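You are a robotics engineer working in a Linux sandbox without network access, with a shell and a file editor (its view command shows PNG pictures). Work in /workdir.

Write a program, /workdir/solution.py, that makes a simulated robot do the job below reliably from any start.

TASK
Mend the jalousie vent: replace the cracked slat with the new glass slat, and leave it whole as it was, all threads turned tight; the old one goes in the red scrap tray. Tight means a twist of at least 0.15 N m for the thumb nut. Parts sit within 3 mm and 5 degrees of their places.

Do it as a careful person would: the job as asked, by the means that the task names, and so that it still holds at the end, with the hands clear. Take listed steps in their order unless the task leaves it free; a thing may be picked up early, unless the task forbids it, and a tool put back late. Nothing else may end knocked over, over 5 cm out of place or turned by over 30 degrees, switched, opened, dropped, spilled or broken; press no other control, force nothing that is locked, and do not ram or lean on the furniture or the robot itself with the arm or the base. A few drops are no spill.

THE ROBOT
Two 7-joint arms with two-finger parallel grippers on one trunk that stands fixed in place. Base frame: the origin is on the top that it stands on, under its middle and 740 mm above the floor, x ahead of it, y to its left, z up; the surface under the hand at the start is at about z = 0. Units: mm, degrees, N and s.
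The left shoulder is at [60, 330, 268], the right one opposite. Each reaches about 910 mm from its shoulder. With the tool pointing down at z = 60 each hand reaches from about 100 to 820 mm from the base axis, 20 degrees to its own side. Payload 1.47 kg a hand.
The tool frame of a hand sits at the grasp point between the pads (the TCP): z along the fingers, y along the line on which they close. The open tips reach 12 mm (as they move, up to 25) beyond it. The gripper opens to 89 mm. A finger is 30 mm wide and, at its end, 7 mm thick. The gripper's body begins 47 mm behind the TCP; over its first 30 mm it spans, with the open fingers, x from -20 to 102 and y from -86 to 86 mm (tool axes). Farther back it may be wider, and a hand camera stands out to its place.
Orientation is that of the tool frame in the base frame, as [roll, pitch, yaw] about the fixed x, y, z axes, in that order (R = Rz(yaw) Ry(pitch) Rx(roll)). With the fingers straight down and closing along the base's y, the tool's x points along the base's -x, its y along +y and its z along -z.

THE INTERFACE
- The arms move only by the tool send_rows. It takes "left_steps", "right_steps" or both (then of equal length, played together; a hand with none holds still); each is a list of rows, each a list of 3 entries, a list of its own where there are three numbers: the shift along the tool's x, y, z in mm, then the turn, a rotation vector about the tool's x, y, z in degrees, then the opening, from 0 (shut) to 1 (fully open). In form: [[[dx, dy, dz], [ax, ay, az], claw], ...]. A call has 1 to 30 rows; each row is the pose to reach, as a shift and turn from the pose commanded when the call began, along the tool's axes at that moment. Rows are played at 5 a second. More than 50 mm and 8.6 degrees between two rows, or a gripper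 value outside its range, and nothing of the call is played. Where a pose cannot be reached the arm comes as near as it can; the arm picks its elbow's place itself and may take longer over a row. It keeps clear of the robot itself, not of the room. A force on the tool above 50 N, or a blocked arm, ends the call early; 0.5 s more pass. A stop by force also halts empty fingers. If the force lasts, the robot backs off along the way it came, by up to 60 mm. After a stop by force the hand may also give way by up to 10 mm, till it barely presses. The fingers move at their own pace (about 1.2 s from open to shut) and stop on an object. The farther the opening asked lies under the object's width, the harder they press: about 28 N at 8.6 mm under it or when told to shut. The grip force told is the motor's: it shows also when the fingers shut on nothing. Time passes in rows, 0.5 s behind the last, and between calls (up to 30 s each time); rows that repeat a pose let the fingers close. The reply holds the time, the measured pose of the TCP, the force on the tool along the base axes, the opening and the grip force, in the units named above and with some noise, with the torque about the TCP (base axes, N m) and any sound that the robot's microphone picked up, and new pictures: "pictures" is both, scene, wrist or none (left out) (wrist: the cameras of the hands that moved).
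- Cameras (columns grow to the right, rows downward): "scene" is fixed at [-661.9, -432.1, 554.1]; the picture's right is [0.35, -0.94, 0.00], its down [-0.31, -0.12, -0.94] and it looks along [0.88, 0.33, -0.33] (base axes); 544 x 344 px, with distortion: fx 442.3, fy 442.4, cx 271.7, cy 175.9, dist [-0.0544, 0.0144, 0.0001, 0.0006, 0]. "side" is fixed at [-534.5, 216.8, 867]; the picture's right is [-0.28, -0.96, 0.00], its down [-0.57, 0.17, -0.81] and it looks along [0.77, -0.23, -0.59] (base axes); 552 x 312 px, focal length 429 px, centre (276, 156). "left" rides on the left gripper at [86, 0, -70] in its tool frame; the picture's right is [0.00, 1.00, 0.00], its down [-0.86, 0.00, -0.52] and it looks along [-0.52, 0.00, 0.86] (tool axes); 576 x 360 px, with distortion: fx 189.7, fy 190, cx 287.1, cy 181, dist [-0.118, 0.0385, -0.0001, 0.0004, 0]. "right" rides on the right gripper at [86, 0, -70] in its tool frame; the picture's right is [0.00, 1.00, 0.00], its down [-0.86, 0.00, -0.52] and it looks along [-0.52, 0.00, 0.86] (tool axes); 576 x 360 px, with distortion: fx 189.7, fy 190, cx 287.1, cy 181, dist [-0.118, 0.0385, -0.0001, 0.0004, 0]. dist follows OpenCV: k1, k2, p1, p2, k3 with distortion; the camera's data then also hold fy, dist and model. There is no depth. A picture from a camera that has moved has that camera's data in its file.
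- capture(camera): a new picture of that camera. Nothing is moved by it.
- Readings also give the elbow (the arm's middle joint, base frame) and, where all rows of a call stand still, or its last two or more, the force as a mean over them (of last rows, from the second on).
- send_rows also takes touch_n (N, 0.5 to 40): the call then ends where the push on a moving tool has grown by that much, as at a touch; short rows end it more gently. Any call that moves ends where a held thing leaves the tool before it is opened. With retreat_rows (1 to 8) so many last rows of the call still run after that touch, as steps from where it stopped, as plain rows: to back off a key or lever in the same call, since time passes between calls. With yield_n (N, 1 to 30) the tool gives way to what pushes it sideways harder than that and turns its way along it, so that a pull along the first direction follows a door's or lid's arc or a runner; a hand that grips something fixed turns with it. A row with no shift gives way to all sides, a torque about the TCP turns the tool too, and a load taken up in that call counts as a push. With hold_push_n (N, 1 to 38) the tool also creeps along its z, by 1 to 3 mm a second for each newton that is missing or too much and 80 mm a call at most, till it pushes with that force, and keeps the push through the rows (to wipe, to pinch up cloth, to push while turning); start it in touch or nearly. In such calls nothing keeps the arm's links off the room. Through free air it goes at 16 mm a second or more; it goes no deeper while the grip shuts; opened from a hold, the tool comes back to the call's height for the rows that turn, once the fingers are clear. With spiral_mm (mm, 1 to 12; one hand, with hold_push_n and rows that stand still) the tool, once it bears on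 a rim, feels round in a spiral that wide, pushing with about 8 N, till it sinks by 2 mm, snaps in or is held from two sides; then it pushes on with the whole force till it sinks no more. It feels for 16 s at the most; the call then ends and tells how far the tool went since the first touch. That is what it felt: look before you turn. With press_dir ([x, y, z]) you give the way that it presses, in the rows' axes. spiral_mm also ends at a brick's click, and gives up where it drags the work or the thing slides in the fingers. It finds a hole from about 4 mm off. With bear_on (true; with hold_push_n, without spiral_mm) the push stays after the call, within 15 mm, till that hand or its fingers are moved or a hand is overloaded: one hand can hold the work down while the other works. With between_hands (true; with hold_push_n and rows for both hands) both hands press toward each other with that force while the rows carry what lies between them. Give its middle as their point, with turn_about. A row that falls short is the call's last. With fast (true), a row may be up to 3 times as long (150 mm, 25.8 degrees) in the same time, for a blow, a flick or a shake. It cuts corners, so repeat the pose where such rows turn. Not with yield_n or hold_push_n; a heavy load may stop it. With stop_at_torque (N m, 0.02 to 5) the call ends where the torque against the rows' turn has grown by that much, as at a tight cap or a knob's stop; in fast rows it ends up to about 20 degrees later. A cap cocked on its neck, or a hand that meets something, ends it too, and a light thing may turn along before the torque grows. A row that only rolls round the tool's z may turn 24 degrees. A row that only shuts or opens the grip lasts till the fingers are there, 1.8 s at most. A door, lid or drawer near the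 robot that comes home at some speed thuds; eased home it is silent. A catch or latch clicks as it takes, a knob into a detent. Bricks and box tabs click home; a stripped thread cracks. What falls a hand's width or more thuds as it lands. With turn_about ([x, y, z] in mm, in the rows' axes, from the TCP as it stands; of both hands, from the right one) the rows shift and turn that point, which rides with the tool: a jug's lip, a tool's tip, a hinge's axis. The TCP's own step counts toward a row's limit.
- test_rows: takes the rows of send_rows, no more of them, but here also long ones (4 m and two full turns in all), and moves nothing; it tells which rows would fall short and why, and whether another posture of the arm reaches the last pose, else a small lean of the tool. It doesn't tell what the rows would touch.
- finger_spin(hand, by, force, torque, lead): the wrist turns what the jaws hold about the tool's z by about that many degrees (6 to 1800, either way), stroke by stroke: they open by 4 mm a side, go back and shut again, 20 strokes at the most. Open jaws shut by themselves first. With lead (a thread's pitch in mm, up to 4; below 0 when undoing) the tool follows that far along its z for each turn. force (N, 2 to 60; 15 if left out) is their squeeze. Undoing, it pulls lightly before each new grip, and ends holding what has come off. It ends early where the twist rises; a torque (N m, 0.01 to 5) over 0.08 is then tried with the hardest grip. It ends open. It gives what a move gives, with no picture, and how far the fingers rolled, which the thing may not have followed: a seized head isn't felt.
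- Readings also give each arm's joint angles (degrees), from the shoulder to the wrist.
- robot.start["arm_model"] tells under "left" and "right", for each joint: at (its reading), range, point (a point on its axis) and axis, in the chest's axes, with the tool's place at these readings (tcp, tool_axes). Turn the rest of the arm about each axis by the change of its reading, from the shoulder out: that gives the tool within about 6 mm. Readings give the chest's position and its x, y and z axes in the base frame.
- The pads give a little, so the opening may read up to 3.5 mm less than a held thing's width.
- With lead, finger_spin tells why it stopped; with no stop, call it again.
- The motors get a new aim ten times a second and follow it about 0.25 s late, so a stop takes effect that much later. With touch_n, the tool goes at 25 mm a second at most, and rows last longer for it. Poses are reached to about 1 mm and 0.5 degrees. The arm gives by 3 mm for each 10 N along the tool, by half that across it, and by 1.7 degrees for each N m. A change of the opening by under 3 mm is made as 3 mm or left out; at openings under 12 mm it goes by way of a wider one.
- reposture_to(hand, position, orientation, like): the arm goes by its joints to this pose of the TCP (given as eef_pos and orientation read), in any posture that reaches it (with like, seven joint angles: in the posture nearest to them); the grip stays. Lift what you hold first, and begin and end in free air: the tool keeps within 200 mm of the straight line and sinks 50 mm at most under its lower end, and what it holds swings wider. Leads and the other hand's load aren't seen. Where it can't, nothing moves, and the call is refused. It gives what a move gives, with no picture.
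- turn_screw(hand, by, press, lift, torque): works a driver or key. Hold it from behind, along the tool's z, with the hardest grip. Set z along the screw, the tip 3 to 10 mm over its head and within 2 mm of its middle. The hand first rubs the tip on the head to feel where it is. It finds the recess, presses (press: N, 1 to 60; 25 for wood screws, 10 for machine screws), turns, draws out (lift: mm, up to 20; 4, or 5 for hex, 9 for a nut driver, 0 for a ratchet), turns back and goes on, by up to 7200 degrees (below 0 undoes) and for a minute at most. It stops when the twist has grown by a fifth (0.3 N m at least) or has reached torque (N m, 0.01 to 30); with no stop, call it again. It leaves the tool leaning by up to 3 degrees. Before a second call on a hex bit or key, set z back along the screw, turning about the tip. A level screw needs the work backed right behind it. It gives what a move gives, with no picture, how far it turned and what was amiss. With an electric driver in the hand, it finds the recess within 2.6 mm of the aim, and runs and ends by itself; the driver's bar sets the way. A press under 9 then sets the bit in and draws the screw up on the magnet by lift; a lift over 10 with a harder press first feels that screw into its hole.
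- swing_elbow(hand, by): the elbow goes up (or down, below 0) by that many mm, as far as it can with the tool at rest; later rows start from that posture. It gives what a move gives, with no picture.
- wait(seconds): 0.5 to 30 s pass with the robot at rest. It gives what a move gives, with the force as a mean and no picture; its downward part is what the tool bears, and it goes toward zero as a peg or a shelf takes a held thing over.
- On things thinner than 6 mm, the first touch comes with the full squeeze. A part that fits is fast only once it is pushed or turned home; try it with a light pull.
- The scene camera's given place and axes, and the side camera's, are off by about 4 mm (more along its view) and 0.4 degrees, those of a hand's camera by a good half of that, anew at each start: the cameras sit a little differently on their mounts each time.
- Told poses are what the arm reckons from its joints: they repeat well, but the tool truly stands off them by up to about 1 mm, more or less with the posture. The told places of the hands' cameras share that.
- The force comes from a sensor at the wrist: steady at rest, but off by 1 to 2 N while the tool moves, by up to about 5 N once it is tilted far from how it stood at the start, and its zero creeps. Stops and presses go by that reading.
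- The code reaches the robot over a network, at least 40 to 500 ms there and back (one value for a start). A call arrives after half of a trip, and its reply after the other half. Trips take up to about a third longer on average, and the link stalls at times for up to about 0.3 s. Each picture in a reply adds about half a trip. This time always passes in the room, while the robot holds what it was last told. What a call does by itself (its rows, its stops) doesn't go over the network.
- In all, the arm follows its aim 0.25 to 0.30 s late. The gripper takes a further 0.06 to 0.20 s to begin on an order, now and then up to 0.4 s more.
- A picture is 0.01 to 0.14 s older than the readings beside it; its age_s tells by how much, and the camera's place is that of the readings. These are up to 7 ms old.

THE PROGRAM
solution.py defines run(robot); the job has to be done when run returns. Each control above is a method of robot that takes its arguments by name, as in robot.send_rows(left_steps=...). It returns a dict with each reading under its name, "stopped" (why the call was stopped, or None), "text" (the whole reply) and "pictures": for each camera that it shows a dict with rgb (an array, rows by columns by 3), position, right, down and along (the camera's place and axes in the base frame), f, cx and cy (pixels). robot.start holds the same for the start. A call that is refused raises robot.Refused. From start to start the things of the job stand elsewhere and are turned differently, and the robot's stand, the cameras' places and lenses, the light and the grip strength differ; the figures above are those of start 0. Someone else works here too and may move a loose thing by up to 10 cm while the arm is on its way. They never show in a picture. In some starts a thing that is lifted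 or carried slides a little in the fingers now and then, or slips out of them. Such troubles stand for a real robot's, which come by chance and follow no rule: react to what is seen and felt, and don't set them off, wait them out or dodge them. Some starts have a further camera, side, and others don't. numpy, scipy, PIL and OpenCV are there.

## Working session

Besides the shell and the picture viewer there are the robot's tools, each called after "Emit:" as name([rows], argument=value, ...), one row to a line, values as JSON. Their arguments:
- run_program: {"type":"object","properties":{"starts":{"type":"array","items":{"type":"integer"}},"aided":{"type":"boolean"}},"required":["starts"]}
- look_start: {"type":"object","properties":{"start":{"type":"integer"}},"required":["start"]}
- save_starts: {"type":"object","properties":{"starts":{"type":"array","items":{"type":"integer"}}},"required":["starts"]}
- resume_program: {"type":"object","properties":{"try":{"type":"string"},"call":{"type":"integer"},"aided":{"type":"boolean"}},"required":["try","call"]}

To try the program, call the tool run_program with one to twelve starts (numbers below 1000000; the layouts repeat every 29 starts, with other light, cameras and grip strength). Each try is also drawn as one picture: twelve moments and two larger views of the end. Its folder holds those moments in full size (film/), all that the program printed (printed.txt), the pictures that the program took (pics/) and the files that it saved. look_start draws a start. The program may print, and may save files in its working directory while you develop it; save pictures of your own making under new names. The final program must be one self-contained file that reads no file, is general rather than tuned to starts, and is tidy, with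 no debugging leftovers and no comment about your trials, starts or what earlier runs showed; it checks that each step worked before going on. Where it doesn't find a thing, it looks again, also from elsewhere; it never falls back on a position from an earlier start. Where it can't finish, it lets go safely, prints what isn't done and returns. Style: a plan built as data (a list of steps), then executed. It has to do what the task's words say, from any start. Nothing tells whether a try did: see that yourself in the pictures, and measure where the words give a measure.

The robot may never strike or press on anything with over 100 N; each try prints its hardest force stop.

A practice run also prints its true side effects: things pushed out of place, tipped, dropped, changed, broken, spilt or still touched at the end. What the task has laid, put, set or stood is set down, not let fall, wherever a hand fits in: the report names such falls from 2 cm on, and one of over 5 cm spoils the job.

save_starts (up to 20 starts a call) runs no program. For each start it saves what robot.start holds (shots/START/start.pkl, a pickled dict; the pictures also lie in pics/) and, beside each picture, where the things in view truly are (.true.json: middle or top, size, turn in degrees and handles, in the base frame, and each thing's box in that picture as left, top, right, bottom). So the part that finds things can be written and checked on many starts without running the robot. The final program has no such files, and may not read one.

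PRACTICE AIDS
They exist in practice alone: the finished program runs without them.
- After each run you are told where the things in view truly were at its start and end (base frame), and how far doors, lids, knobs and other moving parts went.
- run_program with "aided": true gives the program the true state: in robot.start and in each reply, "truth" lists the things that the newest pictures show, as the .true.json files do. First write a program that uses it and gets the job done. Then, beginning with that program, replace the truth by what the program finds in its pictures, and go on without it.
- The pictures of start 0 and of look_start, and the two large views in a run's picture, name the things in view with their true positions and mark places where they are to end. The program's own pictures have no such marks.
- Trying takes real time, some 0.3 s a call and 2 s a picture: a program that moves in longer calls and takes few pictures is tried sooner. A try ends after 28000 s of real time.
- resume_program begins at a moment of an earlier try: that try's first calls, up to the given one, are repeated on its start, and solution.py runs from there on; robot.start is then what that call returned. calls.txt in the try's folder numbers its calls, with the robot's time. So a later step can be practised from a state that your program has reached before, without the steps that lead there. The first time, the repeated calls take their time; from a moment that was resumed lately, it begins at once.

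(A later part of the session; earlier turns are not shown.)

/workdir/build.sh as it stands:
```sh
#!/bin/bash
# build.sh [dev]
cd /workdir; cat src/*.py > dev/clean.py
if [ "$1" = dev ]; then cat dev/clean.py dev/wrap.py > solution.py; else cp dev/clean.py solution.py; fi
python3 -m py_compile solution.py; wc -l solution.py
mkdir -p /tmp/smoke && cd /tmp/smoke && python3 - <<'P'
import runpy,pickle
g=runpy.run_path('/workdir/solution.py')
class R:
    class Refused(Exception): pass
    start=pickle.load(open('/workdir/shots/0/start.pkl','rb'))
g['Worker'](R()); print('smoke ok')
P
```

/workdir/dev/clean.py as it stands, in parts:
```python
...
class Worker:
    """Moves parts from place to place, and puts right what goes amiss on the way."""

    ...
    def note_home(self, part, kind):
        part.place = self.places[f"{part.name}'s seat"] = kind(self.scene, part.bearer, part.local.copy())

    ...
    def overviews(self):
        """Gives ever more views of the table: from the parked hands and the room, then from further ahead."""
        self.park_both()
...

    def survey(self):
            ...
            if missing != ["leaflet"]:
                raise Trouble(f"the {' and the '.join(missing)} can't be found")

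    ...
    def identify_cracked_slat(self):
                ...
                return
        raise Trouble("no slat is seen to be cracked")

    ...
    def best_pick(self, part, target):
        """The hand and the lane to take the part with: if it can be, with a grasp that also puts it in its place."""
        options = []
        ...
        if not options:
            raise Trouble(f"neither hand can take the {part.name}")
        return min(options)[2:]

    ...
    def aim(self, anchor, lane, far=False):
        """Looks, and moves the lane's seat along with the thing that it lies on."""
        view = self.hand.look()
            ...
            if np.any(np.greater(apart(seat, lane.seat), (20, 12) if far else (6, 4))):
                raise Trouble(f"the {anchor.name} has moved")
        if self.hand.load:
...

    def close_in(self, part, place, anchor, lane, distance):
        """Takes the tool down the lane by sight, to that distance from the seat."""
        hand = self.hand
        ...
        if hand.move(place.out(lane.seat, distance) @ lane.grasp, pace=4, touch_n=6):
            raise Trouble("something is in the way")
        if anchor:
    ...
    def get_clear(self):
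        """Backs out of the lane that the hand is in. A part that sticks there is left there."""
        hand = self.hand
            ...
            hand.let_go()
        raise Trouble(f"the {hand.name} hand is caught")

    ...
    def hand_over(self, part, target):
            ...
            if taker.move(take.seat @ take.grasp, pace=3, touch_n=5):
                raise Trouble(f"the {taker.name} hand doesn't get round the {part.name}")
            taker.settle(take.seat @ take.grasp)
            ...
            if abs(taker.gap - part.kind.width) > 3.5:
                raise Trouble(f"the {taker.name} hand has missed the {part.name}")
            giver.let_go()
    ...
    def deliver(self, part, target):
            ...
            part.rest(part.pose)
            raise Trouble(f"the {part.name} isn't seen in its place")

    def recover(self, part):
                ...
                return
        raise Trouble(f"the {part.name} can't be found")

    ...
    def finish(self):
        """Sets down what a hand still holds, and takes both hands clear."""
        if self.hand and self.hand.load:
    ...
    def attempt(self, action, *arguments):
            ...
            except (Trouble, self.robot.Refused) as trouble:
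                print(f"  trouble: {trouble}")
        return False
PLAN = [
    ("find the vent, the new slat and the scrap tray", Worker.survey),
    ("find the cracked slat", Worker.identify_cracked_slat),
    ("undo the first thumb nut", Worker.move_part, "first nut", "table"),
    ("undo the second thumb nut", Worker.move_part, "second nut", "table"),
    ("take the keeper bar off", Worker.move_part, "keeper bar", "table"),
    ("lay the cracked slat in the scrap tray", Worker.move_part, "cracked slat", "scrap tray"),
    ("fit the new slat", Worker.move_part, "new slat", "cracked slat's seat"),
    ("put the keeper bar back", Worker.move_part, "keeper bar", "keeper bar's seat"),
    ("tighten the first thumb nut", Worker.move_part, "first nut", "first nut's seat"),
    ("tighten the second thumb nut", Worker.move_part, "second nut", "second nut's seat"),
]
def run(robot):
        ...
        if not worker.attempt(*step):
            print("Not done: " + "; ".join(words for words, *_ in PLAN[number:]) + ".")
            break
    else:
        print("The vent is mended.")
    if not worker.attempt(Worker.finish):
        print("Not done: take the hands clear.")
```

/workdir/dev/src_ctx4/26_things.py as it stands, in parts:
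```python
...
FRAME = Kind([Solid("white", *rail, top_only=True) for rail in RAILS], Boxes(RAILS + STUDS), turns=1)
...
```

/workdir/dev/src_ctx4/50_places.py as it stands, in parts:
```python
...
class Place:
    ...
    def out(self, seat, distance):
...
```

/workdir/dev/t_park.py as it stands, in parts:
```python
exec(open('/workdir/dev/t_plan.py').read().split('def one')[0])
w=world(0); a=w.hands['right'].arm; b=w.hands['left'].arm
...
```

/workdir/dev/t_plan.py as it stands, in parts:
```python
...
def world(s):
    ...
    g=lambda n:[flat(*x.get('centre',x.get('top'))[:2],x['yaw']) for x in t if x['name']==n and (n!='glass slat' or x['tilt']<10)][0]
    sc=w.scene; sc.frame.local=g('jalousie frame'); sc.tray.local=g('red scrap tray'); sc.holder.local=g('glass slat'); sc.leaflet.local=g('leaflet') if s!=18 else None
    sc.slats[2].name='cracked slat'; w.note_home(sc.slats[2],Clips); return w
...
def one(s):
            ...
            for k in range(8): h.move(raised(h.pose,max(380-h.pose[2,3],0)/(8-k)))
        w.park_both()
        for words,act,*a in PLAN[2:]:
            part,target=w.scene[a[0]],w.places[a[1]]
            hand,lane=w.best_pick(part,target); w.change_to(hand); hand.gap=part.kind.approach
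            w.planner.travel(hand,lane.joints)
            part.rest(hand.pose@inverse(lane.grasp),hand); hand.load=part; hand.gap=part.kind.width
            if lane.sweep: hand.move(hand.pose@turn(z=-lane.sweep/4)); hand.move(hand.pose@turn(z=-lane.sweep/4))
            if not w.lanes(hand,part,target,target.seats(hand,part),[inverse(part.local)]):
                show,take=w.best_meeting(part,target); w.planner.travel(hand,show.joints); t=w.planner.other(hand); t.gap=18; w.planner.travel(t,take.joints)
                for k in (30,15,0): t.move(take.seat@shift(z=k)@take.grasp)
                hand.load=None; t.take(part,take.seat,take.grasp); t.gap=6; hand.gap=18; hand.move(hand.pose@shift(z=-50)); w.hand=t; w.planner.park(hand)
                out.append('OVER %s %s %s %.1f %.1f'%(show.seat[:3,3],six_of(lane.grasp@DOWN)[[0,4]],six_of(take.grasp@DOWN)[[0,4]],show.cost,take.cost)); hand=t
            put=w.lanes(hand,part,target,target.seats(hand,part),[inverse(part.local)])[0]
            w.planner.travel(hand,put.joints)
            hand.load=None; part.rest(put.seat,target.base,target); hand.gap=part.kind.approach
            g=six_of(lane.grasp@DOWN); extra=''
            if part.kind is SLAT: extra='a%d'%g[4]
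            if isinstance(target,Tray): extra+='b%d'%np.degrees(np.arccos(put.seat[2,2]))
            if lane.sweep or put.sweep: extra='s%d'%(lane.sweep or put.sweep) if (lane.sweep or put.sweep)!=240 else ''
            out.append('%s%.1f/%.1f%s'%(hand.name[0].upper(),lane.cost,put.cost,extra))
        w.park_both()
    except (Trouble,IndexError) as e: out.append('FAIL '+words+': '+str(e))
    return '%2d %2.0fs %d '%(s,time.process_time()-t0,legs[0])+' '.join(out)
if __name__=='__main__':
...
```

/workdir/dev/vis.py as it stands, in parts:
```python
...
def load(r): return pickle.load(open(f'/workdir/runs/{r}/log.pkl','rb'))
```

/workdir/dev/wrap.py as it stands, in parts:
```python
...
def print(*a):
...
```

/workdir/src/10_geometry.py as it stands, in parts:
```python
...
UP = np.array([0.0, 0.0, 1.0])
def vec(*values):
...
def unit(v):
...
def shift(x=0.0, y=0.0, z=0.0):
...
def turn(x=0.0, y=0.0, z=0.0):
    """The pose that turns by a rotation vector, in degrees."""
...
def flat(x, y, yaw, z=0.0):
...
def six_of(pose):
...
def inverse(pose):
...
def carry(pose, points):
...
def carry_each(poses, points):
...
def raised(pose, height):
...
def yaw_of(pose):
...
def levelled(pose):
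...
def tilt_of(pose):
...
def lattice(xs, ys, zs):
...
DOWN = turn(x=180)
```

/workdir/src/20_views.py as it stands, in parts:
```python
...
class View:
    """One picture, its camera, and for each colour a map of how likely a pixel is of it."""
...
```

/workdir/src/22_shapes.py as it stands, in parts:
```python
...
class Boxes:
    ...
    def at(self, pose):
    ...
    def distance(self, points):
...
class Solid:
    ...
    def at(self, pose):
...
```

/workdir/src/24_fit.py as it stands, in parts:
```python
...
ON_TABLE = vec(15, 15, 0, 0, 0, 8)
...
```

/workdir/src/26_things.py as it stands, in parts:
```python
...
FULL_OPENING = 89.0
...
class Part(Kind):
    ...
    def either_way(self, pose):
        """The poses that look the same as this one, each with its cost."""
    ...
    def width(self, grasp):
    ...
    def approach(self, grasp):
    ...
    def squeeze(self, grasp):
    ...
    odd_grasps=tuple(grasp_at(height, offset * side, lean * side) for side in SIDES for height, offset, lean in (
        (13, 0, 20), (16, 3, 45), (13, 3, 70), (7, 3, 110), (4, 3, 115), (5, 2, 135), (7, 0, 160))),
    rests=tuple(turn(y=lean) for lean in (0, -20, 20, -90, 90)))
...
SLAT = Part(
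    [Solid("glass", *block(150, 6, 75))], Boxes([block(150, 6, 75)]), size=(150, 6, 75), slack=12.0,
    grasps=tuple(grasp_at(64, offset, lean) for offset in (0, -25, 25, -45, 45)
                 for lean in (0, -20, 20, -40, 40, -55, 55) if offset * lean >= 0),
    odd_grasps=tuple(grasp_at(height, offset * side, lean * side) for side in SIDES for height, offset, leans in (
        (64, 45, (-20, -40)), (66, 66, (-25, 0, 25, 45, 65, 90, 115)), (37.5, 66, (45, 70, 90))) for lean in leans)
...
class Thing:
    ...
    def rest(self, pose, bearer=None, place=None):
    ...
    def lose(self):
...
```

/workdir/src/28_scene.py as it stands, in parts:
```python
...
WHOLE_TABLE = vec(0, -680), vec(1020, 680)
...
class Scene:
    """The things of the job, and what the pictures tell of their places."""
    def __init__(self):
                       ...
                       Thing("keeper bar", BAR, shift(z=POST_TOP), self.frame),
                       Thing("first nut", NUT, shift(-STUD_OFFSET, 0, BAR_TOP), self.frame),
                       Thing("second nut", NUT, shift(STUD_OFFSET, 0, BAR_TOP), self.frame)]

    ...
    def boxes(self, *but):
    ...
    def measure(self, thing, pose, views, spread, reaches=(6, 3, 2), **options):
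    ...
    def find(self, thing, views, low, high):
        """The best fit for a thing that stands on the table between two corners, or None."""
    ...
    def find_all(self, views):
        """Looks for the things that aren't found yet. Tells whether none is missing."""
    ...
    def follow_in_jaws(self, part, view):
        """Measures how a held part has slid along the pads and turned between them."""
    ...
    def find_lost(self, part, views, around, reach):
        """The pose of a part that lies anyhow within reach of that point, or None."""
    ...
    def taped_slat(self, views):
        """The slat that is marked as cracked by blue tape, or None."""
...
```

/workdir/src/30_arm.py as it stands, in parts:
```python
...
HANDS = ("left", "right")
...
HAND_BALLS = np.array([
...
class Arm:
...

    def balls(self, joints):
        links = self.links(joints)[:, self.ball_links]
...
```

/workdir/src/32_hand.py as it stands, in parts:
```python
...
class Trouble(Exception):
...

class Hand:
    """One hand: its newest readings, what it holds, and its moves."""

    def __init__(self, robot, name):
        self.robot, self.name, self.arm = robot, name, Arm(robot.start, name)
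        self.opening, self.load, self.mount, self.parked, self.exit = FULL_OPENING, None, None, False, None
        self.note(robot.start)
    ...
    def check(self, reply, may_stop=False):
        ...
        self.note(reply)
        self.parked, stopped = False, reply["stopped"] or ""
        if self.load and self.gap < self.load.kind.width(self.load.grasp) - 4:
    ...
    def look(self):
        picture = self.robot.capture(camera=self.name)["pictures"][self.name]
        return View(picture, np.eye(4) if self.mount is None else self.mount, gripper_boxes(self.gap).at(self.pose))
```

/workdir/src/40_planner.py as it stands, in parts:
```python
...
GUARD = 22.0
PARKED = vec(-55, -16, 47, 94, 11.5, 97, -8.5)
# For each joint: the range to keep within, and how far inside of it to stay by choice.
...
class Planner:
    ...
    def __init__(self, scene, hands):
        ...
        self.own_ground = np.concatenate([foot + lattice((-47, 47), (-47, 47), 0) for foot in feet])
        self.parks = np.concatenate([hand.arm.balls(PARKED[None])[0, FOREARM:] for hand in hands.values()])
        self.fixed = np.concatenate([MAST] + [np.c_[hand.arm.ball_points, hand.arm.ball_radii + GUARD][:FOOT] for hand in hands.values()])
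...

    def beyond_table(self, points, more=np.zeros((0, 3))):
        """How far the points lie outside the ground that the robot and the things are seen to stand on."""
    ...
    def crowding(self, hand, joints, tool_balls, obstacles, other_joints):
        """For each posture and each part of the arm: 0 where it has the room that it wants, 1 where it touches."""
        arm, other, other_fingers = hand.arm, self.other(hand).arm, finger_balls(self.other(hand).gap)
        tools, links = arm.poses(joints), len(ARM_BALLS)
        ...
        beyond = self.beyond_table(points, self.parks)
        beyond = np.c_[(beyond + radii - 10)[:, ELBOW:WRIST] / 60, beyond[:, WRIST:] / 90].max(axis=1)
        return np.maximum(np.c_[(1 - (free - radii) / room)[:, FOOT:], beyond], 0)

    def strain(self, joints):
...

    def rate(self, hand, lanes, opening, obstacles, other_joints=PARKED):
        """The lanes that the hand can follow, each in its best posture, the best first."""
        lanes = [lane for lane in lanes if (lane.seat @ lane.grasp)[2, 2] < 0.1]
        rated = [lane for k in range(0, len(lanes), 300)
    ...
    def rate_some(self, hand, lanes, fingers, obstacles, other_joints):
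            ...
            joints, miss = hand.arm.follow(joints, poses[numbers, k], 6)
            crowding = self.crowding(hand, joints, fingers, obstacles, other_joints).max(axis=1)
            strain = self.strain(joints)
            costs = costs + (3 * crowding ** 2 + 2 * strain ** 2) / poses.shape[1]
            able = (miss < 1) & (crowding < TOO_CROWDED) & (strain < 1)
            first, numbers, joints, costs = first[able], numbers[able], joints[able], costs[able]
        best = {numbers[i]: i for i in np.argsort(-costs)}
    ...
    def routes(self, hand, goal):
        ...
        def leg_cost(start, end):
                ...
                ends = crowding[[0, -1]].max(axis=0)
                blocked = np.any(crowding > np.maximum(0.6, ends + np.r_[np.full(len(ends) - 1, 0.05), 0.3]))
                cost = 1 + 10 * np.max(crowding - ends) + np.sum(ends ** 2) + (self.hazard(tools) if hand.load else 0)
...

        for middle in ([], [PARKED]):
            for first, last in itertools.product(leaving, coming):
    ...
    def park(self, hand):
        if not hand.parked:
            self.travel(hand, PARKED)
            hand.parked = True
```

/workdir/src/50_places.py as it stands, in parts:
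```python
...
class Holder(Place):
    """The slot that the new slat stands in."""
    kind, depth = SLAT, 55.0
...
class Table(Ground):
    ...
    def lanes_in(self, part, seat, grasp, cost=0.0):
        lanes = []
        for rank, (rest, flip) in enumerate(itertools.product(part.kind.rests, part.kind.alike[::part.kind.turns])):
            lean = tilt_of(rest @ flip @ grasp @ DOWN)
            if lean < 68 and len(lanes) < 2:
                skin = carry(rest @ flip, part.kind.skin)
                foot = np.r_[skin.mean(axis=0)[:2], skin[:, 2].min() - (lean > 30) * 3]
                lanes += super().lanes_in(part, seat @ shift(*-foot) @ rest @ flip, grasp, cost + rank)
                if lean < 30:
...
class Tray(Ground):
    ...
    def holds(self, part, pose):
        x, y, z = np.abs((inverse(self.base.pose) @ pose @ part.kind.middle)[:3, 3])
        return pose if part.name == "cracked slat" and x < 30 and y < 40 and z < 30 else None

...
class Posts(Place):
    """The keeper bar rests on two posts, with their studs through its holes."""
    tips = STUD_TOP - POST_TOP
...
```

```bash
cd /workdir && python3 - <<'P'
p='/workdir/src/26_things.py'; s=open(p).read()
s=s.replace("(13, 0, 20), (16, 3, 45), (13, 3, 70), (7, 3, 110), (4, 3, 115), (5, 2, 135), (7, 0, 160))),","(13, 0, 20), (16, 3, 45), (14, 3, 65), (0, 0, 115), (0, 0, 135))),")
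open(p,'w').write(s)
p='/workdir/src/50_places.py'; s=open(p).read()
s=s.replace('''        for rank, (rest, flip) in enumerate(itertools.product(part.kind.rests, part.kind.alike[::part.kind.turns])):
            lean = tilt_of(rest @ flip @ grasp @ DOWN)
            if lean < 68 and len(lanes) < 2:
                skin = carry(rest @ flip, part.kind.skin)
''','''        for rank, rest in enumerate(part.kind.rests):
            lean = tilt_of(rest @ grasp @ DOWN)
            if lean < 68 and len(lanes) < 2:
                skin = carry(rest, part.kind.skin)
''').replace("seat @ shift(*-foot) @ rest @ flip, grasp, cost + rank)","seat @ shift(*-foot) @ rest, grasp, cost + rank)")
open(p,'w').write(s)
p='/workdir/src/32_hand.py'; s=open(p).read()
s=s.replace("self.opening, self.load, self.mount, self.parked, self.exit = FULL_OPENING, None, None, False, None","self.opening, self.load, self.mount, self.parked, self.exit = FULL_OPENING, None, np.eye(4), False, None")
s=s.replace("np.eye(4) if self.mount is None else self.mount","self.mount")
s=s.replace('''class Hand:
''','''def room_between_grippers(part, held, taken):
    """The room that a gripper which opens round the part has beside the one that holds it."""
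    holding, taking = (np.r_[HAND_BALLS, finger_balls(gap)[:, :4]] for gap in (part.kind.width(held), part.kind.approach(taken)))
    apart = spatial.distance.cdist(carry(held, holding[:, :3]), carry(taken, taking[:, :3]))
    return np.min(apart - holding[:, 3:] - taking[:, 3])


class Hand:
''').replace("    apart = spatial","    gaps = spatial").replace("np.min(apart - holding","np.min(gaps - holding")
open(p,'w').write(s)
P
cat > src/60_worker.py <<'E'


# ---------------------------------------------------------------- choosing hands and grasps

DETOUR = 20.0


class Chooser:
    """Chooses the hand, the grasp and the lane for each leg of a part's way."""

    def __init__(self, scene, planner):
        self.scene, self.planner = scene, planner

    def rate(self, hand, part, lanes, **options):
        obstacles, openings = self.scene.boxes(part), [part.kind.approach(lane.grasp) for lane in lanes]
        rated = [self.planner.rate(hand, [lane for lane, own in zip(lanes, openings) if own == opening], opening, obstacles, **options)
                 for opening in set(openings)]
        return sorted(itertools.chain(*rated), key=lambda lane: lane.cost)

    def puts(self, hand, part, target, grasps):
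        """For each of the grasps that serves, by its identity, the best lane into the target."""
        seats = target.seats(hand, part)
        lanes = [lane for seat, cost in seats for grasp in grasps for lane in target.lanes_in(part, seat, grasp, cost)]
        return {id(lane.grasp): lane for lane in reversed(self.rate(hand, part, lanes))}

    def put(self, hand, part, target):
        return next(iter(self.puts(hand, part, target, [part.grasp]).values()), None)

    def takes(self, part, held, puts):
        """The grasps with which the other hand can take over a part that is held so, each with its cost, the best first."""
        options = []
        for grasp, alike in itertools.product(part.kind.grasps, part.kind.alike):
            room = room_between_grippers(part, held, alike @ grasp)
            if room > 13:
                onward = puts[id(grasp)].cost if id(grasp) in puts else DETOUR
                options.append((onward + max(35 - room, 0) / 8, alike, grasp))
        return sorted(options, key=lambda option: option[0])

    def pick(self, part, target, preferred):
        """The hand and the lane to take the part with: if it can be, with a grasp that also puts it in its place."""
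        lanes = [lane for seat, cost in part.kind.either_way(part.pose) for grasp in part.place.grasps(part)
                 for lane in part.place.lanes_out(part, seat, grasp, cost)]
        picks = {hand: self.rate(hand, part, lanes) for hand in self.planner.hands.values()}
        usual = list(part.kind.grasps) if part.kind is SLAT else []
        puts = {hand: self.puts(hand, part, target, {id(grasp): grasp for grasp in usual + [lane.grasp for lane in own[:25]]}.values())
                for hand, own in picks.items()}
        options = []
        for hand, lane in ((hand, lane) for hand, own in picks.items() for lane in own):
            cost = lane.cost + 0.5 * (hand is not preferred) + (abs(lane.grasp[0, 3]) + tilt_of(lane.grasp @ DOWN)) / 100
            if id(lane.grasp) in puts[hand]:
                cost += puts[hand][id(lane.grasp)].cost
            elif part.kind is SLAT:
                takes = self.takes(part, lane.grasp, puts[self.planner.other(hand)])
                cost += DETOUR / 2 + (takes[0][0] if takes else 2 * DETOUR)
            else:
                cost += DETOUR + tilt_of(lane.grasp @ DOWN) / 15
            options.append((cost, hand, lane))
        if not options:
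            raise Trouble(f"neither hand can take the {part.name}")
        return min(options, key=lambda option: option[0])[1:]

    def midair(self, giver, part, taken):
        """Poses for the held part, with their costs, in which each hand comes at it from its own side."""
        own, other = (carry(grasp, (0, 0, -170)) for grasp in (part.grasp, taken))
        middle, left = (part.grasp + taken)[:3, 3] / 2, unit(own - other) * giver.arm.side
        ahead = unit(np.cross(left, (own + other) / 2 - middle))
        meeting = np.eye(4)
        meeting[:3] = np.column_stack([ahead, left, np.cross(ahead, left), middle])
        choices = lattice((300, 390, 480), (-80, 0, 80), (110, 180, 260))
        poses = np.array([flat(x, y, yaw, z) @ turn(y=-lean) @ inverse(meeting)
                          for x, y, z in choices for yaw in (-30, 0, 30) for lean in (0, 35)])
        skins = carry_each(poses, part.kind.skin)
        room = np.minimum(self.scene.boxes(part).distance(skins), skins[..., 2]).min(axis=1)
        return [(pose, self.planner.hazard(skin) / 2) for pose, skin, free in zip(poses, skins, room) if free > 35]

    def meeting(self, giver, part, target):
        """The lanes of the hand that holds the part out, and of the one that takes it on toward the target."""
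        taker, options = self.planner.other(giver), []
        for onward, alike, grasp in self.takes(part, part.grasp, self.puts(taker, part, target, part.kind.grasps)):
            if options and onward > min(option[0] for option in options) - 2:
                break
            shows = [Lane(seat, part.grasp, -part.grasp[:3, 2], 50.0, cost) for seat, cost in self.midair(giver, part, alike @ grasp)]
            for show in self.rate(giver, part, shows)[:12]:
                takes = self.rate(taker, part, [Lane(show.seat @ alike, grasp, -grasp[:3, 2], 50.0)], other_joints=giver.arm.reach(show))
                options += [(onward + show.cost + take.cost, show, take) for take in takes]
        if not options:
            raise Trouble(f"the {part.name} can't be handed over")
        return min(options, key=lambda option: option[0])[1:]

    def viewpoint(self, hand, spot):
        """The best lane for the hand to roll its camera round over the spot, or None."""
        inward = unit((hand.arm.shoulder - spot) * (1, 1, 0))
        lanes = [Lane(flat(*(spot + inward * back)[:2], yaw, height), DOWN, UP, 0.0, (abs(back) + height) / 200, sweep=144)
                 for back in (-150, -70, 0, 60, 120, 200) for height in (200, 260, 340) for yaw in range(0, 360, 30)]
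        return next(iter(self.planner.rate(hand, lanes, hand.opening, self.scene.boxes())), None)


# ---------------------------------------------------------------- doing the job

SAFE_HEIGHT = 380.0
ATTEMPTS = 12


class Worker:
    """Moves parts from place to place, and puts right what goes amiss on the way."""

    def __init__(self, robot):
        self.robot, self.scene = robot, Scene()
        self.hands = {name: Hand(robot, name) for name in HANDS}
        self.hand = self.hands["right"]
        self.planner = Planner(self.scene, self.hands)
        self.choose = Chooser(self.scene, self.planner)
        self.places = {"table": Table(self.scene, self.planner), "scrap tray": Tray(self.scene, self.scene.tray)}
        for name, kind in (("first nut", Stud), ("second nut", Stud), ("keeper bar", Posts), ("new slat", Holder)):
            self.note_home(self.scene[name], kind)

    def note_home(self, part, kind):
        part.place = self.places[f"{part.name}'s seat"] = kind(self.scene, part.bearer, part.local.copy())

    def change_to(self, hand):
        self.planner.park(self.planner.other(hand))
        self.hand = hand

    def park_both(self):
        try:
            self.planner.park(self.hands["left"])
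        except Trouble:
            self.planner.park(self.hands["right"])
        for hand in self.hands.values():
            self.planner.park(hand)

    # Looking around

    def overviews(self):
        """Gives ever more views of the table: from the parked hands and the room, then from further ahead."""
        self.park_both()
        views = [View(self.robot.capture(camera=name)["pictures"][name])
                 for name in self.robot.start["pictures"] if name not in HANDS]
        views += [hand.look() for hand in self.hands.values()]
        yield views
        for hand in self.hands.values():
            hand.move(flat(500, 170 * hand.arm.side, -20 * hand.arm.side, 420) @ DOWN @ turn(y=30))
            views.append(hand.look())
            self.planner.park(hand)
        yield views

    def survey(self):
        for hand in self.hands.values():
            hand.move(raised(hand.pose, max(SAFE_HEIGHT - hand.pose[2, 3], 0)))
        if not any(self.scene.find_all(views) for views in self.overviews()):
            missing = [thing.name for thing in self.scene.things if thing.local is None]
            if missing != ["leaflet"]:
                raise Trouble(f"the {' and the '.join(missing)} can't be found")

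    def viewpoints(self, spot):
        """The hands that can look at the spot from close by, each with its lane, the best first."""
        options = [(hand, self.choose.viewpoint(hand, spot)) for hand in self.hands.values()]
        options = sorted((option for option in options if option[1]), key=lambda option: option[1].cost)
        if not options:
            raise Trouble("neither hand can get close enough to look")
        return options

    def look_around(self, hand, lane):
        """Views from three sides."""
        self.change_to(hand)
        self.planner.travel(hand, lane.joints)
        views = []
        for roll in (-0.5, 1, -0.5):
            hand.roll(roll * lane.sweep)
            views.append(hand.look())
        return views

    def inspect_vent(self):
        """Measures the vent with each hand, which also shows how its camera sits, and finds the cracked slat."""
        frame, all_views = self.scene.frame, []
        for hand, lane in reversed(self.viewpoints(frame.pose[:3, 3])):
            hand.mount = np.eye(4)
            views = self.look_around(hand, lane)
            self.scene.follow(frame, views[-1], far=True)
            found = self.scene.measure(frame, levelled(frame.pose), views, ON_TABLE, (10, 6, 3, 2, 2), with_mount=True)
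            if found.convincing:
                frame.local, hand.mount = found.pose, found.mount
                for view in views:
                    view.pose = view.told @ hand.mount
                all_views += views
        if not all_views:
            self.find_again(frame)
        slat = self.scene.taped_slat(all_views)
        if not slat:
            raise Trouble("no slat is seen to be cracked")
        slat.name = "cracked slat"
        self.note_home(slat, Clips)

    def find_again(self, thing):
        """For a thing that isn't where it was seen: looks for it all over the table, and has the step begun again."""
        self.get_clear()
        if isinstance(thing.kind, Part):
            thing.lose()
        else:
            sightings = (self.scene.find(thing, views, *WHOLE_TABLE) for views in self.overviews())
            thing.local = next((found.pose for found in sightings if found), thing.local)
        raise Trouble(f"the {thing.name} isn't where it was seen")

    def search_around(self, part, spot, reach):
        views = self.look_around(*self.viewpoints(spot)[0])
        found = self.scene.measure(self.scene.frame, levelled(self.scene.frame.pose), views, ON_TABLE, (10, 6, 3, 2))
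        if found.convincing:
            self.scene.frame.local = found.pose
        return self.scene.find_lost(part, views, spot, reach)

    def recover(self, part):
        """Finds a part that has got away, and notes the seat that it may have fallen into."""
        spot = (part.last_seen @ part.kind.middle)[:3, 3] * (1, 1, 0.3)
        pose = self.search_around(part, spot, 200)
        if pose is None:
            sightings = (self.scene.find_lost(part, views, vec(500, 0, 0), 650) for views in self.overviews())
            pose = next((pose for pose in sightings if pose is not None), None)
        if pose is not None and np.linalg.norm((pose @ part.kind.middle)[:2, 3] - spot[:2]) > 70:
            pose = self.search_around(part, (pose @ part.kind.middle)[:3, 3], 80)
        if pose is None:
            raise Trouble(f"the {part.name} can't be found")
        seats = ((place, place.holds(part, pose)) for place in self.places.values())
        place, seat = next((option for option in seats if option[1] is not None), (Anywhere(self.scene), pose))
        part.rest(seat, place.base, place)

    # Moving a part

    def aim(self, place, anchor, lane, far=False):
        """Looks, and moves the lane's seat along with the thing that it lies on."""
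        view = self.hand.look()
        if anchor:
            before, seat = anchor.pose, lane.seat
            if not place.follow(anchor, view, far):
                self.find_again(anchor)
            lane.seat = anchor.pose @ inverse(before) @ seat
            if np.any(np.greater(apart(seat, lane.seat), (20, 12) if far else (6, 4))):
                raise Trouble(f"the {anchor.name} has moved")
        if self.hand.load:
            self.scene.follow_in_jaws(self.hand.load, view)
            lane.grasp = self.hand.load.grasp

    def close_in(self, part, place, anchor, lane, distance):
        """Takes the tool down the lane by sight, to that distance from the seat."""
        hand = self.hand
        self.planner.travel(hand, lane.joints)
        self.aim(place, anchor, lane, far=True)
        hand.move(lane.tool(lane.depth))
        hand.exit = Exit(lane.way, hand.pose[:3, 3], part.kind.approach(lane.grasp), hand.force)
        if hand.move(lane.tool(distance), pace=4, touch_n=6):
            raise Trouble("something is in the way")
        if anchor:
            self.aim(place, anchor, lane)
            hand.settle(lane.tool(distance))

    def get_clear(self):
        """Backs out of the lane that the hand is in. A part that sticks there is left there."""
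        hand = self.hand
        if hand.exit is None:
            return
        way = hand.exit.way
        if not hand.load:
            hand.set_jaws(max(hand.opening, hand.exit.opening))
        for _ in range(4):
            start = hand.pose
            if not hand.move(shift(*way * ((hand.exit.end - start[:3, 3]) @ way)) @ start, pace=4, touch_n=7):
                hand.exit = None
                return
            if (hand.exit.force - hand.force) @ way > 6 or apart(start, hand.pose)[0] < 2:
                break
        hand.move(start, pace=2, touch_n=9)
        if hand.load:
            hand.let_go()
        raise Trouble(f"the {hand.name} hand is caught")

    def fetch(self, part, target):
        hand, lane = self.choose.pick(part, target, self.hand)
        self.change_to(hand)
        hand.set_jaws(part.kind.approach(lane.grasp))
        self.close_in(part, part.place, part.bearer or part, lane, 5)
        if hand.move(lane.tool(0), pace=2, touch_n=5):
            hand.move(shift(*lane.way * 1.5) @ hand.pose)
        part.place.free(hand, part, lane)
        self.get_clear()

    def hand_over(self, part, target):
        giver, taker = self.hand, self.planner.other(self.hand)
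        show, take = self.choose.meeting(giver, part, target)
        self.planner.travel(giver, giver.arm.reach(show))
        self.scene.follow_in_jaws(part, giver.look())
        take.seat = part.pose @ inverse(show.seat) @ take.seat
        taker.set_jaws(part.kind.approach(take.grasp))
        self.planner.travel(taker, take.joints)
        try:
            taker.settle(take.tool(take.depth))
            if taker.move(take.tool(0), pace=3, touch_n=5):
                raise Trouble(f"the {taker.name} hand doesn't get round the {part.name}")
            taker.settle(take.tool(0))
            taker.set_jaws(part.kind.squeeze(take.grasp))
            if not taker.feels(part, take.grasp):
                raise Trouble(f"the {taker.name} hand has missed the {part.name}")
            giver.let_go()
            taker.take(part, take.seat, take.grasp)
            self.hand = taker
        finally:
            empty = self.planner.other(self.hand)
            empty.set_jaws(max(empty.opening, part.kind.approach(take.grasp)))
            empty.move(empty.pose @ shift(z=-take.depth), pace=5)
            self.planner.park(empty)

    def deliver(self, part, target):
        """Puts the held part in the target, if need be with the other hand or by way of the table."""
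        for _ in range(3):
            lane = self.choose.put(self.hand, part, target)
            if lane or part.kind is not SLAT:
                break
            self.hand_over(part, target)
        if not lane:
            if target is not self.places["table"]:
                self.deliver(part, self.places["table"])
            raise Trouble(f"the {part.name} has to be taken anew")
        self.close_in(part, target, target.base, lane, target.near)
        target.enter(self.hand, part, lane)
        self.get_clear()
        if part.place is not target or not target.shows(part, self.hand.look()):
            if part.place:
                part.lose()
            raise Trouble(f"the {part.name} isn't seen in its place")

    def move_part(self, part, target):
        part, target = self.scene[part], self.places[target]
        if part.pose is None:
            self.recover(part)
            if isinstance(target, Ground) and part.place is target:
                return
        if self.hand.load is not part:
            self.fetch(part, target)
        self.deliver(part, target)

    def finish(self):
        """Sets down what a hand still holds, and takes both hands clear."""
        if self.hand.load:
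            self.deliver(self.hand.load, self.places["table"])
        self.park_both()

    def attempt(self, action, *arguments):
        """Does the action, and if it meets with trouble, again in other postures. Tells whether it got done."""
        self.planner.shunned.clear()
        for _ in range(ATTEMPTS):
            try:
                self.get_clear()
                action(self, *arguments)
                return True
            except (Trouble, self.robot.Refused) as trouble:
                print(f"  trouble: {trouble}")
                self.planner.shunned.append((self.hand, self.hand.joints))
        return False


PLAN = [
    ("find the vent, the new slat and the scrap tray", Worker.survey),
    ("find the cracked slat", Worker.inspect_vent),
    ("undo the first thumb nut", Worker.move_part, "first nut", "table"),
    ("undo the second thumb nut", Worker.move_part, "second nut", "table"),
    ("take the keeper bar off", Worker.move_part, "keeper bar", "table"),
    ("lay the cracked slat in the scrap tray", Worker.move_part, "cracked slat", "scrap tray"),
    ("fit the new slat", Worker.move_part, "new slat", "cracked slat's seat"),
    ("put the keeper bar back", Worker.move_part, "keeper bar", "keeper bar's seat"),
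    ("tighten the first thumb nut", Worker.move_part, "first nut", "first nut's seat"),
    ("tighten the second thumb nut", Worker.move_part, "second nut", "second nut's seat"),
]


def run(robot):
    worker = Worker(robot)
    for number, (words, *step) in enumerate(PLAN):
        print(words)
        if not worker.attempt(*step):
            print("Not done: " + "; ".join(words for words, *_ in PLAN[number:]) + ".")
            break
    else:
        print("The vent is mended.")
    if not worker.attempt(Worker.finish):
        print("Not done: take the hands clear.")
E
python3 - <<'P'
p='/workdir/src/30_arm.py'; s=open(p).read()
s=s.replace('''    def balls(self, joints):''','''    def reach(self, lane):
        """The posture at the end of a lane."""
        return self.follow(lane.joints[None], lane.tool(0), 12)[0][0]

    def balls(self, joints):''')
open(p,'w').write(s)
p='/workdir/dev/t_plan.py'; s=open(p).read()
a=s.index("        w.park_both()\n        for words"); b=s.index("    except (Trouble")
s=s[:a]+'''        w.park_both()
        for hand,lane in reversed(w.viewpoints(w.scene.frame.pose[:3,3])): w.change_to(hand); w.planner.travel(hand,lane.joints); out.append('v%.1f'%lane.cost)
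        for words,act,*a in PLAN[2:]:
            part,target=w.scene[a[0]],w.places[a[1]]
            hand,lane=w.choose.pick(part,target,w.hand); w.change_to(hand); hand.gap=part.kind.approach(lane.grasp)
            w.planner.travel(hand,lane.joints)
            part.rest(hand.pose@inverse(lane.grasp),hand); hand.load=part; hand.gap=part.kind.width(lane.grasp)
            if lane.sweep: hand.move(hand.pose@turn(z=-lane.sweep/4)); hand.move(hand.pose@turn(z=-lane.sweep/4))
            for _ in range(3):
                put=w.choose.put(hand,part,target)
                if put: break
                show,take=w.choose.meeting(hand,part,target); w.planner.travel(hand,hand.arm.reach(show)); t=w.planner.other(hand); t.gap=18; w.planner.travel(t,take.joints)
                for k in (30,15,0): t.move(take.tool(k))
                hand.load=None; t.take(part,take.seat,take.grasp); t.gap=6; hand.gap=18; hand.move(hand.pose@shift(z=-50)); w.hand=t; w.planner.park(hand)
                out.append('OVER%s%s%.1f,%.1f'%(six_of(show.grasp@DOWN)[[0,4]],six_of(take.grasp@DOWN)[[0,4]],show.cost,take.cost)); hand=t
            w.planner.travel(hand,put.joints)
            hand.load=None; part.rest(put.seat,target.base,target); hand.gap=part.kind.approach(put.grasp)
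            g=six_of(lane.grasp@DOWN); extra=''
            if isinstance(target,Tray): extra+='b%d'%np.degrees(np.arccos(abs(put.seat[2,2])))
            if lane.sweep or put.sweep: extra='s%d'%(lane.sweep or put.sweep) if (lane.sweep or put.sweep)!=240 else ''
            out.append('%s%.0f/%.0f%s'%(hand.name[0].upper(),lane.cost,put.cost,extra))
        w.park_both()
'''+s[b:]
s=s.replace("except (Trouble,IndexError)","except (Trouble,IndexError,AttributeError)")
open(p,'w').write(s)
P
./build.sh && nproc && timeout 560 python3 dev/t_plan.py 0 4 11 19
```

```text
1785 solution.py
smoke ok
2
 0 23s 32 v1.0 v1.0 L1/1 L1/1 L0/2 L0/0b52 L0/0 L0/0 L0/1 L0/1
 4 18s 21 v1.0 v1.0 L1/1 R1/1 R0/1 FAIL lay the cracked slat in the scrap tray: neither hand can take the cracked slat
11  3s 8 v2.0 v1.0 FAIL undo the first thumb nut: neither hand can take the first nut
19  3s 9 v2.1 v1.3 FAIL undo the first thumb nut: neither hand can take the first nut
```

```bash
cd /workdir && cat > dev/t_why.py <<'P'
exec(open('/workdir/dev/t_plan.py').read().split('def one')[0])
np.set_printoptions(precision=0)
def why(w,hand,part,lanes,n=3):
    pl=w.planner; lanes=[l for l in lanes if (l.seat@l.grasp)[2,2]<.1]; poses=np.array([l.poses() for l in lanes]); q,num=hand.arm.postures(poses[:,0]); ob=w.scene.boxes(part)
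    if not len(q): print(hand.name,'no IK'); return
    C=[];S=[];M=[];q0=q
    for k in range(poses.shape[1]):
        q,m=hand.arm.follow(q,poses[num,k],6); C.append(pl.crowding(hand,q,finger_balls(part.kind.approach(lanes[0].grasp)),ob,PARKED)); S.append(pl.strain(q)); M.append(m)
    C=np.max(C,0);S=np.max(S,0);M=np.max(M,0); bad=np.maximum(np.maximum(C.max(1)/.8,S),M)
    for i in np.argsort(bad)[:n]: print(hand.name,'crowd %.2f ball %d/%d strain %.2f miss %.1f sweep %d'%(C[i].max(),C[i].argmax()+FOOT,C.shape[1]+FOOT-1,S[i],M[i],lanes[num[i]].sweep),q0[i],six_of(lanes[num[i]].grasp@DOWN)[[0,4]])
if __name__=='__main__':
  for a in sys.argv[1:]:
    s,name=a.split(':'); w=world(int(s)); part=w.scene[name]; print(a,part.pose[:3,3])
    if name=='cracked slat':
        for n in ('first nut','second nut','keeper bar'): w.scene[n].rest(None)
    lanes=[lane for seat,cost in part.kind.either_way(part.pose) for grasp in part.place.grasps(part) for lane in part.place.lanes_out(part,seat,grasp,cost)]
    for h in w.hands.values(): why(w,h,part,lanes,2)
P
python3 dev/t_why.py "4:cracked slat" "11:first nut" "19:first nut"
```

```text
4:cracked slat [ 564. -102.   12.]
left crowd 1.80 ball 10/43 strain 1.44 miss 0.4 sweep 0 [ 16.  79.  -7.  21.  65.  97. 111.] [59. 55.]
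left crowd 1.80 ball 10/43 strain 1.44 miss 0.5 sweep 0 [ 16.  79.  -7.  21.  65.  97. -69.] [-59. -55.]
right crowd 1.06 ball 43/43 strain 0.91 miss 0.0 sweep 0 [ 16.  65. -28.  34.  51. 110. 108.] [ 6. 20.]
right crowd 1.06 ball 43/43 strain 0.92 miss 0.0 sweep 0 [ 16.  65. -28.  34.  51. 110. -72.] [ -6. -20.]
11:first nut [178. 268.  92.]
left crowd 4.48 ball 43/43 strain 1.79 miss 0.0 sweep 48 [ 28. -85.   0. 176.  -0.  89. -33.] [0. 0.]
left crowd 4.48 ball 43/43 strain 1.79 miss 0.0 sweep 48 [ 28. -85.   0. 176.  -0.  89. -63.] [0. 0.]
right crowd 5.63 ball 21/43 strain 0.00 miss 0.0 sweep 48 [ 94.  31. -20.  86.  11.  65. -47.] [0. 0.]
right crowd 5.63 ball 21/43 strain 2.15 miss 0.0 sweep 240 [ 94.  31. -20.  86.  11.  65. -47.] [0. 0.]
19:first nut [240. 348.  92.]
left crowd 3.69 ball 43/43 strain 4.30 miss 0.0 sweep 48 [ 139.   75. -149.  170.   30.   84. -172.] [0. 0.]
left crowd 3.69 ball 43/43 strain 3.45 miss 0.0 sweep 48 [ 139.   75. -149.  170.   30.   84.  158.] [0. 0.]
right crowd 1.14 ball 26/43 strain 0.77 miss 0.0 sweep 48 [ 65.  61.  31.  38. -27.  86.  99.] [0. 0.]
right crowd 1.14 ball 26/43 strain 0.79 miss 0.0 sweep 48 [ 63.  62.  38.  37. -33.  87. 101.] [0. 0.]
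```

```bash
cd /workdir && python3 - <<'P'
exec(open('/workdir/dev/t_park.py').read().split("show(PARKED)")[0])
for x,y,z in ((560,-320,430),(590,-320,430),(560,-280,430),(600,-300,380)):
    P=flat(x,y,0,z)@DOWN
    for j1 in (45,65,85):
        q=a.follow(vec(j1,15,-j1,80,7,93,0)[None],P,30)[0][0]; show(q)
P
```

```text
[ 40.  12. -47.  72.   9.  99.  -5.] tcp [ 560. -320.  430.] yaw -0 out 432 (ball 10) in -211 minx -50 elbow [ 145. -297.  538.] L out 432
[ 52.  17. -65.  72.  16. 100.  -9.] tcp [ 560. -320.  430.] yaw -0 out 408 (ball 10) in -215 minx -61 elbow [ 148. -275.  533.] L out 408
[ 56.  20. -73.  72.  20. 101. -12.] tcp [ 560. -320.  430.] yaw -0 out 396 (ball 0) in -208 minx -64 elbow [ 152. -262.  529.] L out 396
[ 33.  21. -47.  62.  16. 103.  -8.] tcp [ 590. -320.  430.] yaw -0 out 418 (ball 10) in -201 minx -42 elbow [ 183. -284.  521.] L out 418
[ 41.  26. -63.  61.  24. 105. -12.] tcp [ 590. -320.  430.] yaw -0 out 396 (ball 0) in -201 minx -51 elbow [ 189. -265.  513.] L out 396
[ 43.  28. -67.  61.  27. 106. -14.] tcp [ 590. -320.  430.] yaw -0 out 396 (ball 0) in -200 minx -53 elbow [ 191. -258.  510.] L out 396
[ 43.  13. -46.  72.   9.  99.  -0.] tcp [ 560. -280.  430.] yaw -0 out 425 (ball 10) in -213 minx -53 elbow [ 144. -290.  537.] L out 425
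[ 55.  17. -64.  71.  16. 101.  -5.] tcp [ 560. -280.  430.] yaw -0 out 400 (ball 10) in -212 minx -64 elbow [ 147. -268.  532.] L out 400
[ 59.  21. -72.  71.  20. 102.  -8.] tcp [ 560. -280.  430.] yaw -0 out 396 (ball 0) in -200 minx -67 elbow [ 149. -254.  527.] L out 396
[ 38.  19. -46.  73.  14.  93.  -5.] tcp [ 600. -300.  380.] yaw -0 out 413 (ball 10) in -205 minx -47 elbow [ 172. -279.  525.] L out 413
[ 48.  24. -62.  73.  22.  95. -10.] tcp [ 600. -300.  380.] yaw -0 out 396 (ball 0) in -201 minx -57 elbow [ 176. -255.  517.] L out 396
[ 50.  27. -68.  72.  25.  96. -12.] tcp [ 600. -300.  380.] yaw -0 out 396 (ball 0) in -191 minx -60 elbow [ 179. -245.  513.] L out 396
```

```bash
cd /workdir && python3 - <<'P'
p='/workdir/src/40_planner.py'; s=open(p).read()
s=s.replace("PARKED = vec(-55, -16, 47, 94, 11.5, 97, -8.5)","PARKED = vec(52, 17, -65, 72, 16, 100, -9)")
s=s.replace('''        beyond = np.c_[(beyond + radii - 10)[:, ELBOW:WRIST] / 60, beyond[:, WRIST:] / 90].max(axis=1)
        return np.maximum(np.c_[(1 - (free - radii) / room)[:, FOOT:], beyond], 0)
''','''        beyond = np.maximum(np.c_[(beyond + radii - 10)[:, ELBOW:WRIST], beyond[:, WRIST:] - 10], 0).max(axis=1)
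        return np.maximum(np.c_[(1 - (free - radii) / room)[:, FOOT:], np.tanh(beyond / 85)], 0)
''')
s=s.replace("ends + np.r_[np.full(len(ends) - 1, 0.05), 0.3]","ends + np.r_[np.full(len(ends) - 1, 0.05), 0.15]")
s=s.replace('''            crowding = self.crowding(hand, joints, fingers, obstacles, other_joints).max(axis=1)
            strain = self.strain(joints)
            costs = costs + (3 * crowding ** 2 + 2 * strain ** 2) / poses.shape[1]
            able = (miss < 1) & (crowding < TOO_CROWDED) & (strain < 1)
''','''            crowding, strain = self.crowding(hand, joints, fingers, obstacles, other_joints), self.strain(joints)
            costs = costs + (3 * crowding[:, :-1].max(axis=1) ** 2 + 5 * crowding[:, -1] ** 2 + 2 * strain ** 2) / poses.shape[1]
            able = (miss < 1) & (crowding.max(axis=1) < TOO_CROWDED) & (strain < 1)
''')
s=s.replace('''"""For each posture and each part of the arm: 0 where it has the room that it wants, 1 where it touches."""''','''"""For each posture and each part of the arm: 0 where it has the room that it wants, 1 where it touches.
        The last column tells likewise how far the arm swings out over the table's edge, where a wall may be."""''')
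open(p,'w').write(s)
P
./build.sh && timeout 560 python3 dev/t_plan.py
```

```text
1785 solution.py
smoke ok
 0 22s 28 v1.0 v1.0 L1/1 L1/1 R0/1 R0/0b52 R0/0 R0/0 L0/1 L0/1
 1 29s 35 v1.0 v1.0 L1/1 L1/1 L0/2 OVER[ 6. 20.][-51. -20.]3.9,1.5 L0/1b52 L0/0 L0/0 L0/1 L0/1
 2 21s 35 v1.4 v1.0 L1/1 R1/1 R0/1 R0/0b52 R0/0 R0/0 L0/1 R0/1
 3 19s 39 v1.8 v1.0 L1/1 L1/2 L0/5 R0/0b52 R0/0 L2/0 L0/1 L0/1
 4 32s 34 v1.0 v1.0 L1/1 R1/1 R0/1 OVER[31. 20.][51. 20.]0.9,1.2 L1/1b52 R0/1 R0/0 L0/1 R0/1
 5 21s 31 v1.8 v1.0 L1/1 R2/1 L0/2 R0/0b52 R0/0 L0/0 L0/1 R0/2
 6 22s 35 v1.4 v1.0 L1/1 R1/1 L0/1 R0/0b52 R0/0 L0/0 L0/1 R0/1
 7 24s 33 v1.0 v1.0 L1/1 R1/1 R0/2 R0/1b52 R0/0 R0/0 L0/1 R0/1
 8 19s 36 v3.4 v1.3 L1/1 L1/1 L0/5 R0/0b52 R0/0 L3/0 L0/1 L0/1
 9 21s 36 v1.7 v1.0 L1/1 R1/2 R1/1 R0/0b52 R0/0 R0/1 L0/1 R0/1
10 23s 37 v1.1 v1.0 R1/1 L1/1 L0/2 R0/0b52 R0/0 L0/0 R0/1 L0/1
11  3s 5 v1.9 v1.0 FAIL undo the first thumb nut: neither hand can take the first nut
12 21s 31 v1.8 v1.0 L1/1 L1/1 L0/2 R0/0b52 R0/0 L0/0 L0/1 L0/1
13 32s 38 v1.0 v1.0 R1/1 R1/1 L0/1 OVER[-0. -0.][36. 40.]3.8,1.3 L0/1b52 R0/0 L0/0 R0/1 R0/1
14 22s 30 v1.4 v1.0 L1/1 R1/1 R0/1 R0/0b52 R0/0 R0/0 L0/1 R0/1
15 20s 26 v1.0 v1.0 L1/1 L1/1 L0/2 L0/0b52 L0/0 L0/0 L0/1 L0/1
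16 22s 30 v1.0 v1.0 L1/1 L1/1 L0/1 L0/1b52 L0/0 L0/0 L0/1 L0/1
17 20s 38 v1.9 v1.3 L1/1 R1/1 R1/2 R0/0b52 R0/0 R0/1 L0/1 R0/1
18 20s 31 v1.3 v1.1 L1/1 L1/1 R0/1 R0/0b52 R0/0 R0/0 L0/1 L0/1
19 23s 36 v2.0 v1.0 R1/1 R1/1 R0/1 R0/0b52 L0/0 R0/0 R0/1 R0/1
20 21s 35 v2.2 v1.0 L1/1 L1/1 L0/2 R0/0b52 R0/0 L0/0 L0/1 L0/1
21 25s 30 v1.3 v1.0 R1/1 L1/1 L0/1 L0/1b52 L0/0 L0/0 R0/1 L0/1
22 24s 34 v1.4 v1.0 L1/1 R1/1 L0/1 R0/0b52 R0/0 L0/0 L0/1 R0/1
23 23s 37 v1.6 v1.0 L1/1 R1/1 L0/2 R0/0b52 R0/0 L0/0 L0/1 R0/1
24 24s 34 v1.2 v1.0 L1/1 L1/1 L0/2 L0/1b52 L0/0 L0/0 L0/1 L0/1
25 27s 33 v1.0 v1.0 L1/1 R1/1 R0/1 R0/0b52 R0/0 R0/0 L0/1 R0/1
26 40s 38 v1.0 v1.0 L1/1 L1/1 R0/1 OVER[-0. -0.][-45.   0.]2.1,2.6 R0/0b52 L1/0 L0/0 L0/1 L0/1
27 26s 31 v1.0 v1.0 L1/1 R1/1 R0/1 R0/2b52 R0/0 R0/0 R0/1 R0/1
28 27s 32 v1.0 v1.0 L1/1 R1/1 R0/1 R0/1b52 R0/0 R0/0 L0/1 R0/1
```

```bash
cd /workdir && python3 dev/t_why.py "11:first nut" | tail -2; python3 - <<'P'
exec(open('/workdir/dev/t_why.py').read().split("if __name__")[0])
w=world(11); print(w.scene.frame.pose[:3,3],yaw_of(w.scene.frame.pose))
h=w.hands['right']; o=w.hands['left']
P=flat(178,268,60,200)@DOWN
q,_=h.arm.postures(P[None]); q=q[3:4]
pts=h.arm.balls(q)[0]
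for oq in (PARKED,vec(46,-13.4,-38.3,94,-8.3,96.4,7.5),vec(90,-20,-90,80,0,90,0)):
    ob=o.arm.balls(oq[None])[0]
    d=spatial.distance.cdist(pts,ob)-h.arm.ball_radii[:,None]-o.arm.ball_radii
    for k in np.argsort(d,axis=None)[:4]: i,j=np.unravel_index(k,d.shape); print((i,j),round(d[i,j]),end='; ')
    print()
P
```

```text
right crowd 1.59 ball 18/43 strain 0.00 miss 0.0 sweep 48 [ 45.  38.  46.  85. -29.  69.  96.] [0. 0.]
right crowd 1.59 ball 18/43 strain 0.00 miss 0.0 sweep 48 [ 51.  35.  37.  85. -22.  67.  93.] [0. 0.]
[302. 193.   0.] -31.0
(np.int64(18), np.int64(9)) -17; (np.int64(18), np.int64(8)) -12; (np.int64(17), np.int64(8)) -11; (np.int64(17), np.int64(9)) 2; 
(np.int64(23), np.int64(4)) 20; (np.int64(21), np.int64(4)) 37; (np.int64(23), np.int64(3)) 46; (np.int64(20), np.int64(4)) 53; 
(np.int64(23), np.int64(4)) 20; (np.int64(21), np.int64(4)) 37; (np.int64(23), np.int64(3)) 46; (np.int64(20), np.int64(4)) 53; 
```

```bash
cd /workdir && python3 - <<'P'
p='/workdir/src/40_planner.py'; s=open(p).read()
s=s.replace("PARKED = vec(52, 17, -65, 72, 16, 100, -9)\n",'''# An idle arm is parked with its elbow tucked in, or leaning back if the work is at its foot.
TUCKED_IN, LEANING_BACK = vec(52, 17, -65, 72, 16, 100, -9), vec(46, -13, -38, 94, -8, 96, 8)
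''')
s=s.replace("hand.arm.balls(PARKED[None])[0, FOREARM:]","hand.arm.balls(TUCKED_IN[None])[0, FOREARM:]")
s=s.replace('''    def beyond_table(self''','''    def parking(self, hand):
        frame = self.scene.frame
        hemmed_in = frame.pose is not None and FRAME.body.at(frame.pose).distance(hand.arm.shoulder[None] * (1, 1, 0))[0] < 140
        return LEANING_BACK if hemmed_in else TUCKED_IN

    def beyond_table(self''')
s=s.replace('''other_joints=PARKED):
        """The lanes that the hand can follow, each in its best posture, the best first."""
''','''other_joints=None):
        """The lanes that the hand can follow, each in its best posture, the best first."""
        other_joints = self.parking(self.other(hand)) if other_joints is None else other_joints
''')
s=s.replace("for middle in ([], [PARKED]):","for middle in ([], [TUCKED_IN]):")
s=s.replace('''        if not hand.parked:
            self.travel(hand, PARKED)
            hand.parked = True
''','''        if hand.parked is not self.parking(hand):
            self.travel(hand, self.parking(hand))
            hand.parked = self.parking(hand)
''')
open(p,'w').write(s)
p='/workdir/src/32_hand.py'; s=open(p).read()
s=s.replace("None, np.eye(4), False, None","None, np.eye(4), None, None").replace("self.parked, stopped = False,","self.parked, stopped = None,")
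open(p,'w').write(s)
P
sed -i 's/ob,PARKED)/ob,pl.parking(pl.other(hand)))/' dev/t_why.py; ./build.sh && python3 dev/t_plan.py 11 19 | cut -c1-120; python3 - <<'P'
exec(open('/workdir/dev/t_plan.py').read().split('def one')[0])
for s in range(29):
    w=world(s); d=[FRAME.body.at(w.scene.frame.pose).distance(h.arm.shoulder[None]*(1,1,0))[0] for h in w.hands.values()]
    if min(d)<180: print(s,np.round(d),end='; ')
P
```

```text
1792 solution.py
smoke ok
11  3s 5 v1.9 v1.0 FAIL undo the first thumb nut: neither hand can take the first nut
19 23s 34 v2.0 v1.0 R1/1 R1/1 R0/1 R0/0b52 L0/0 R0/0 R0/1 R0/1
8 [374. 102.]; 11 [118. 485.]; 17 [535. 141.]; 19 [ 92. 398.]; 20 [343. 113.]; 
```

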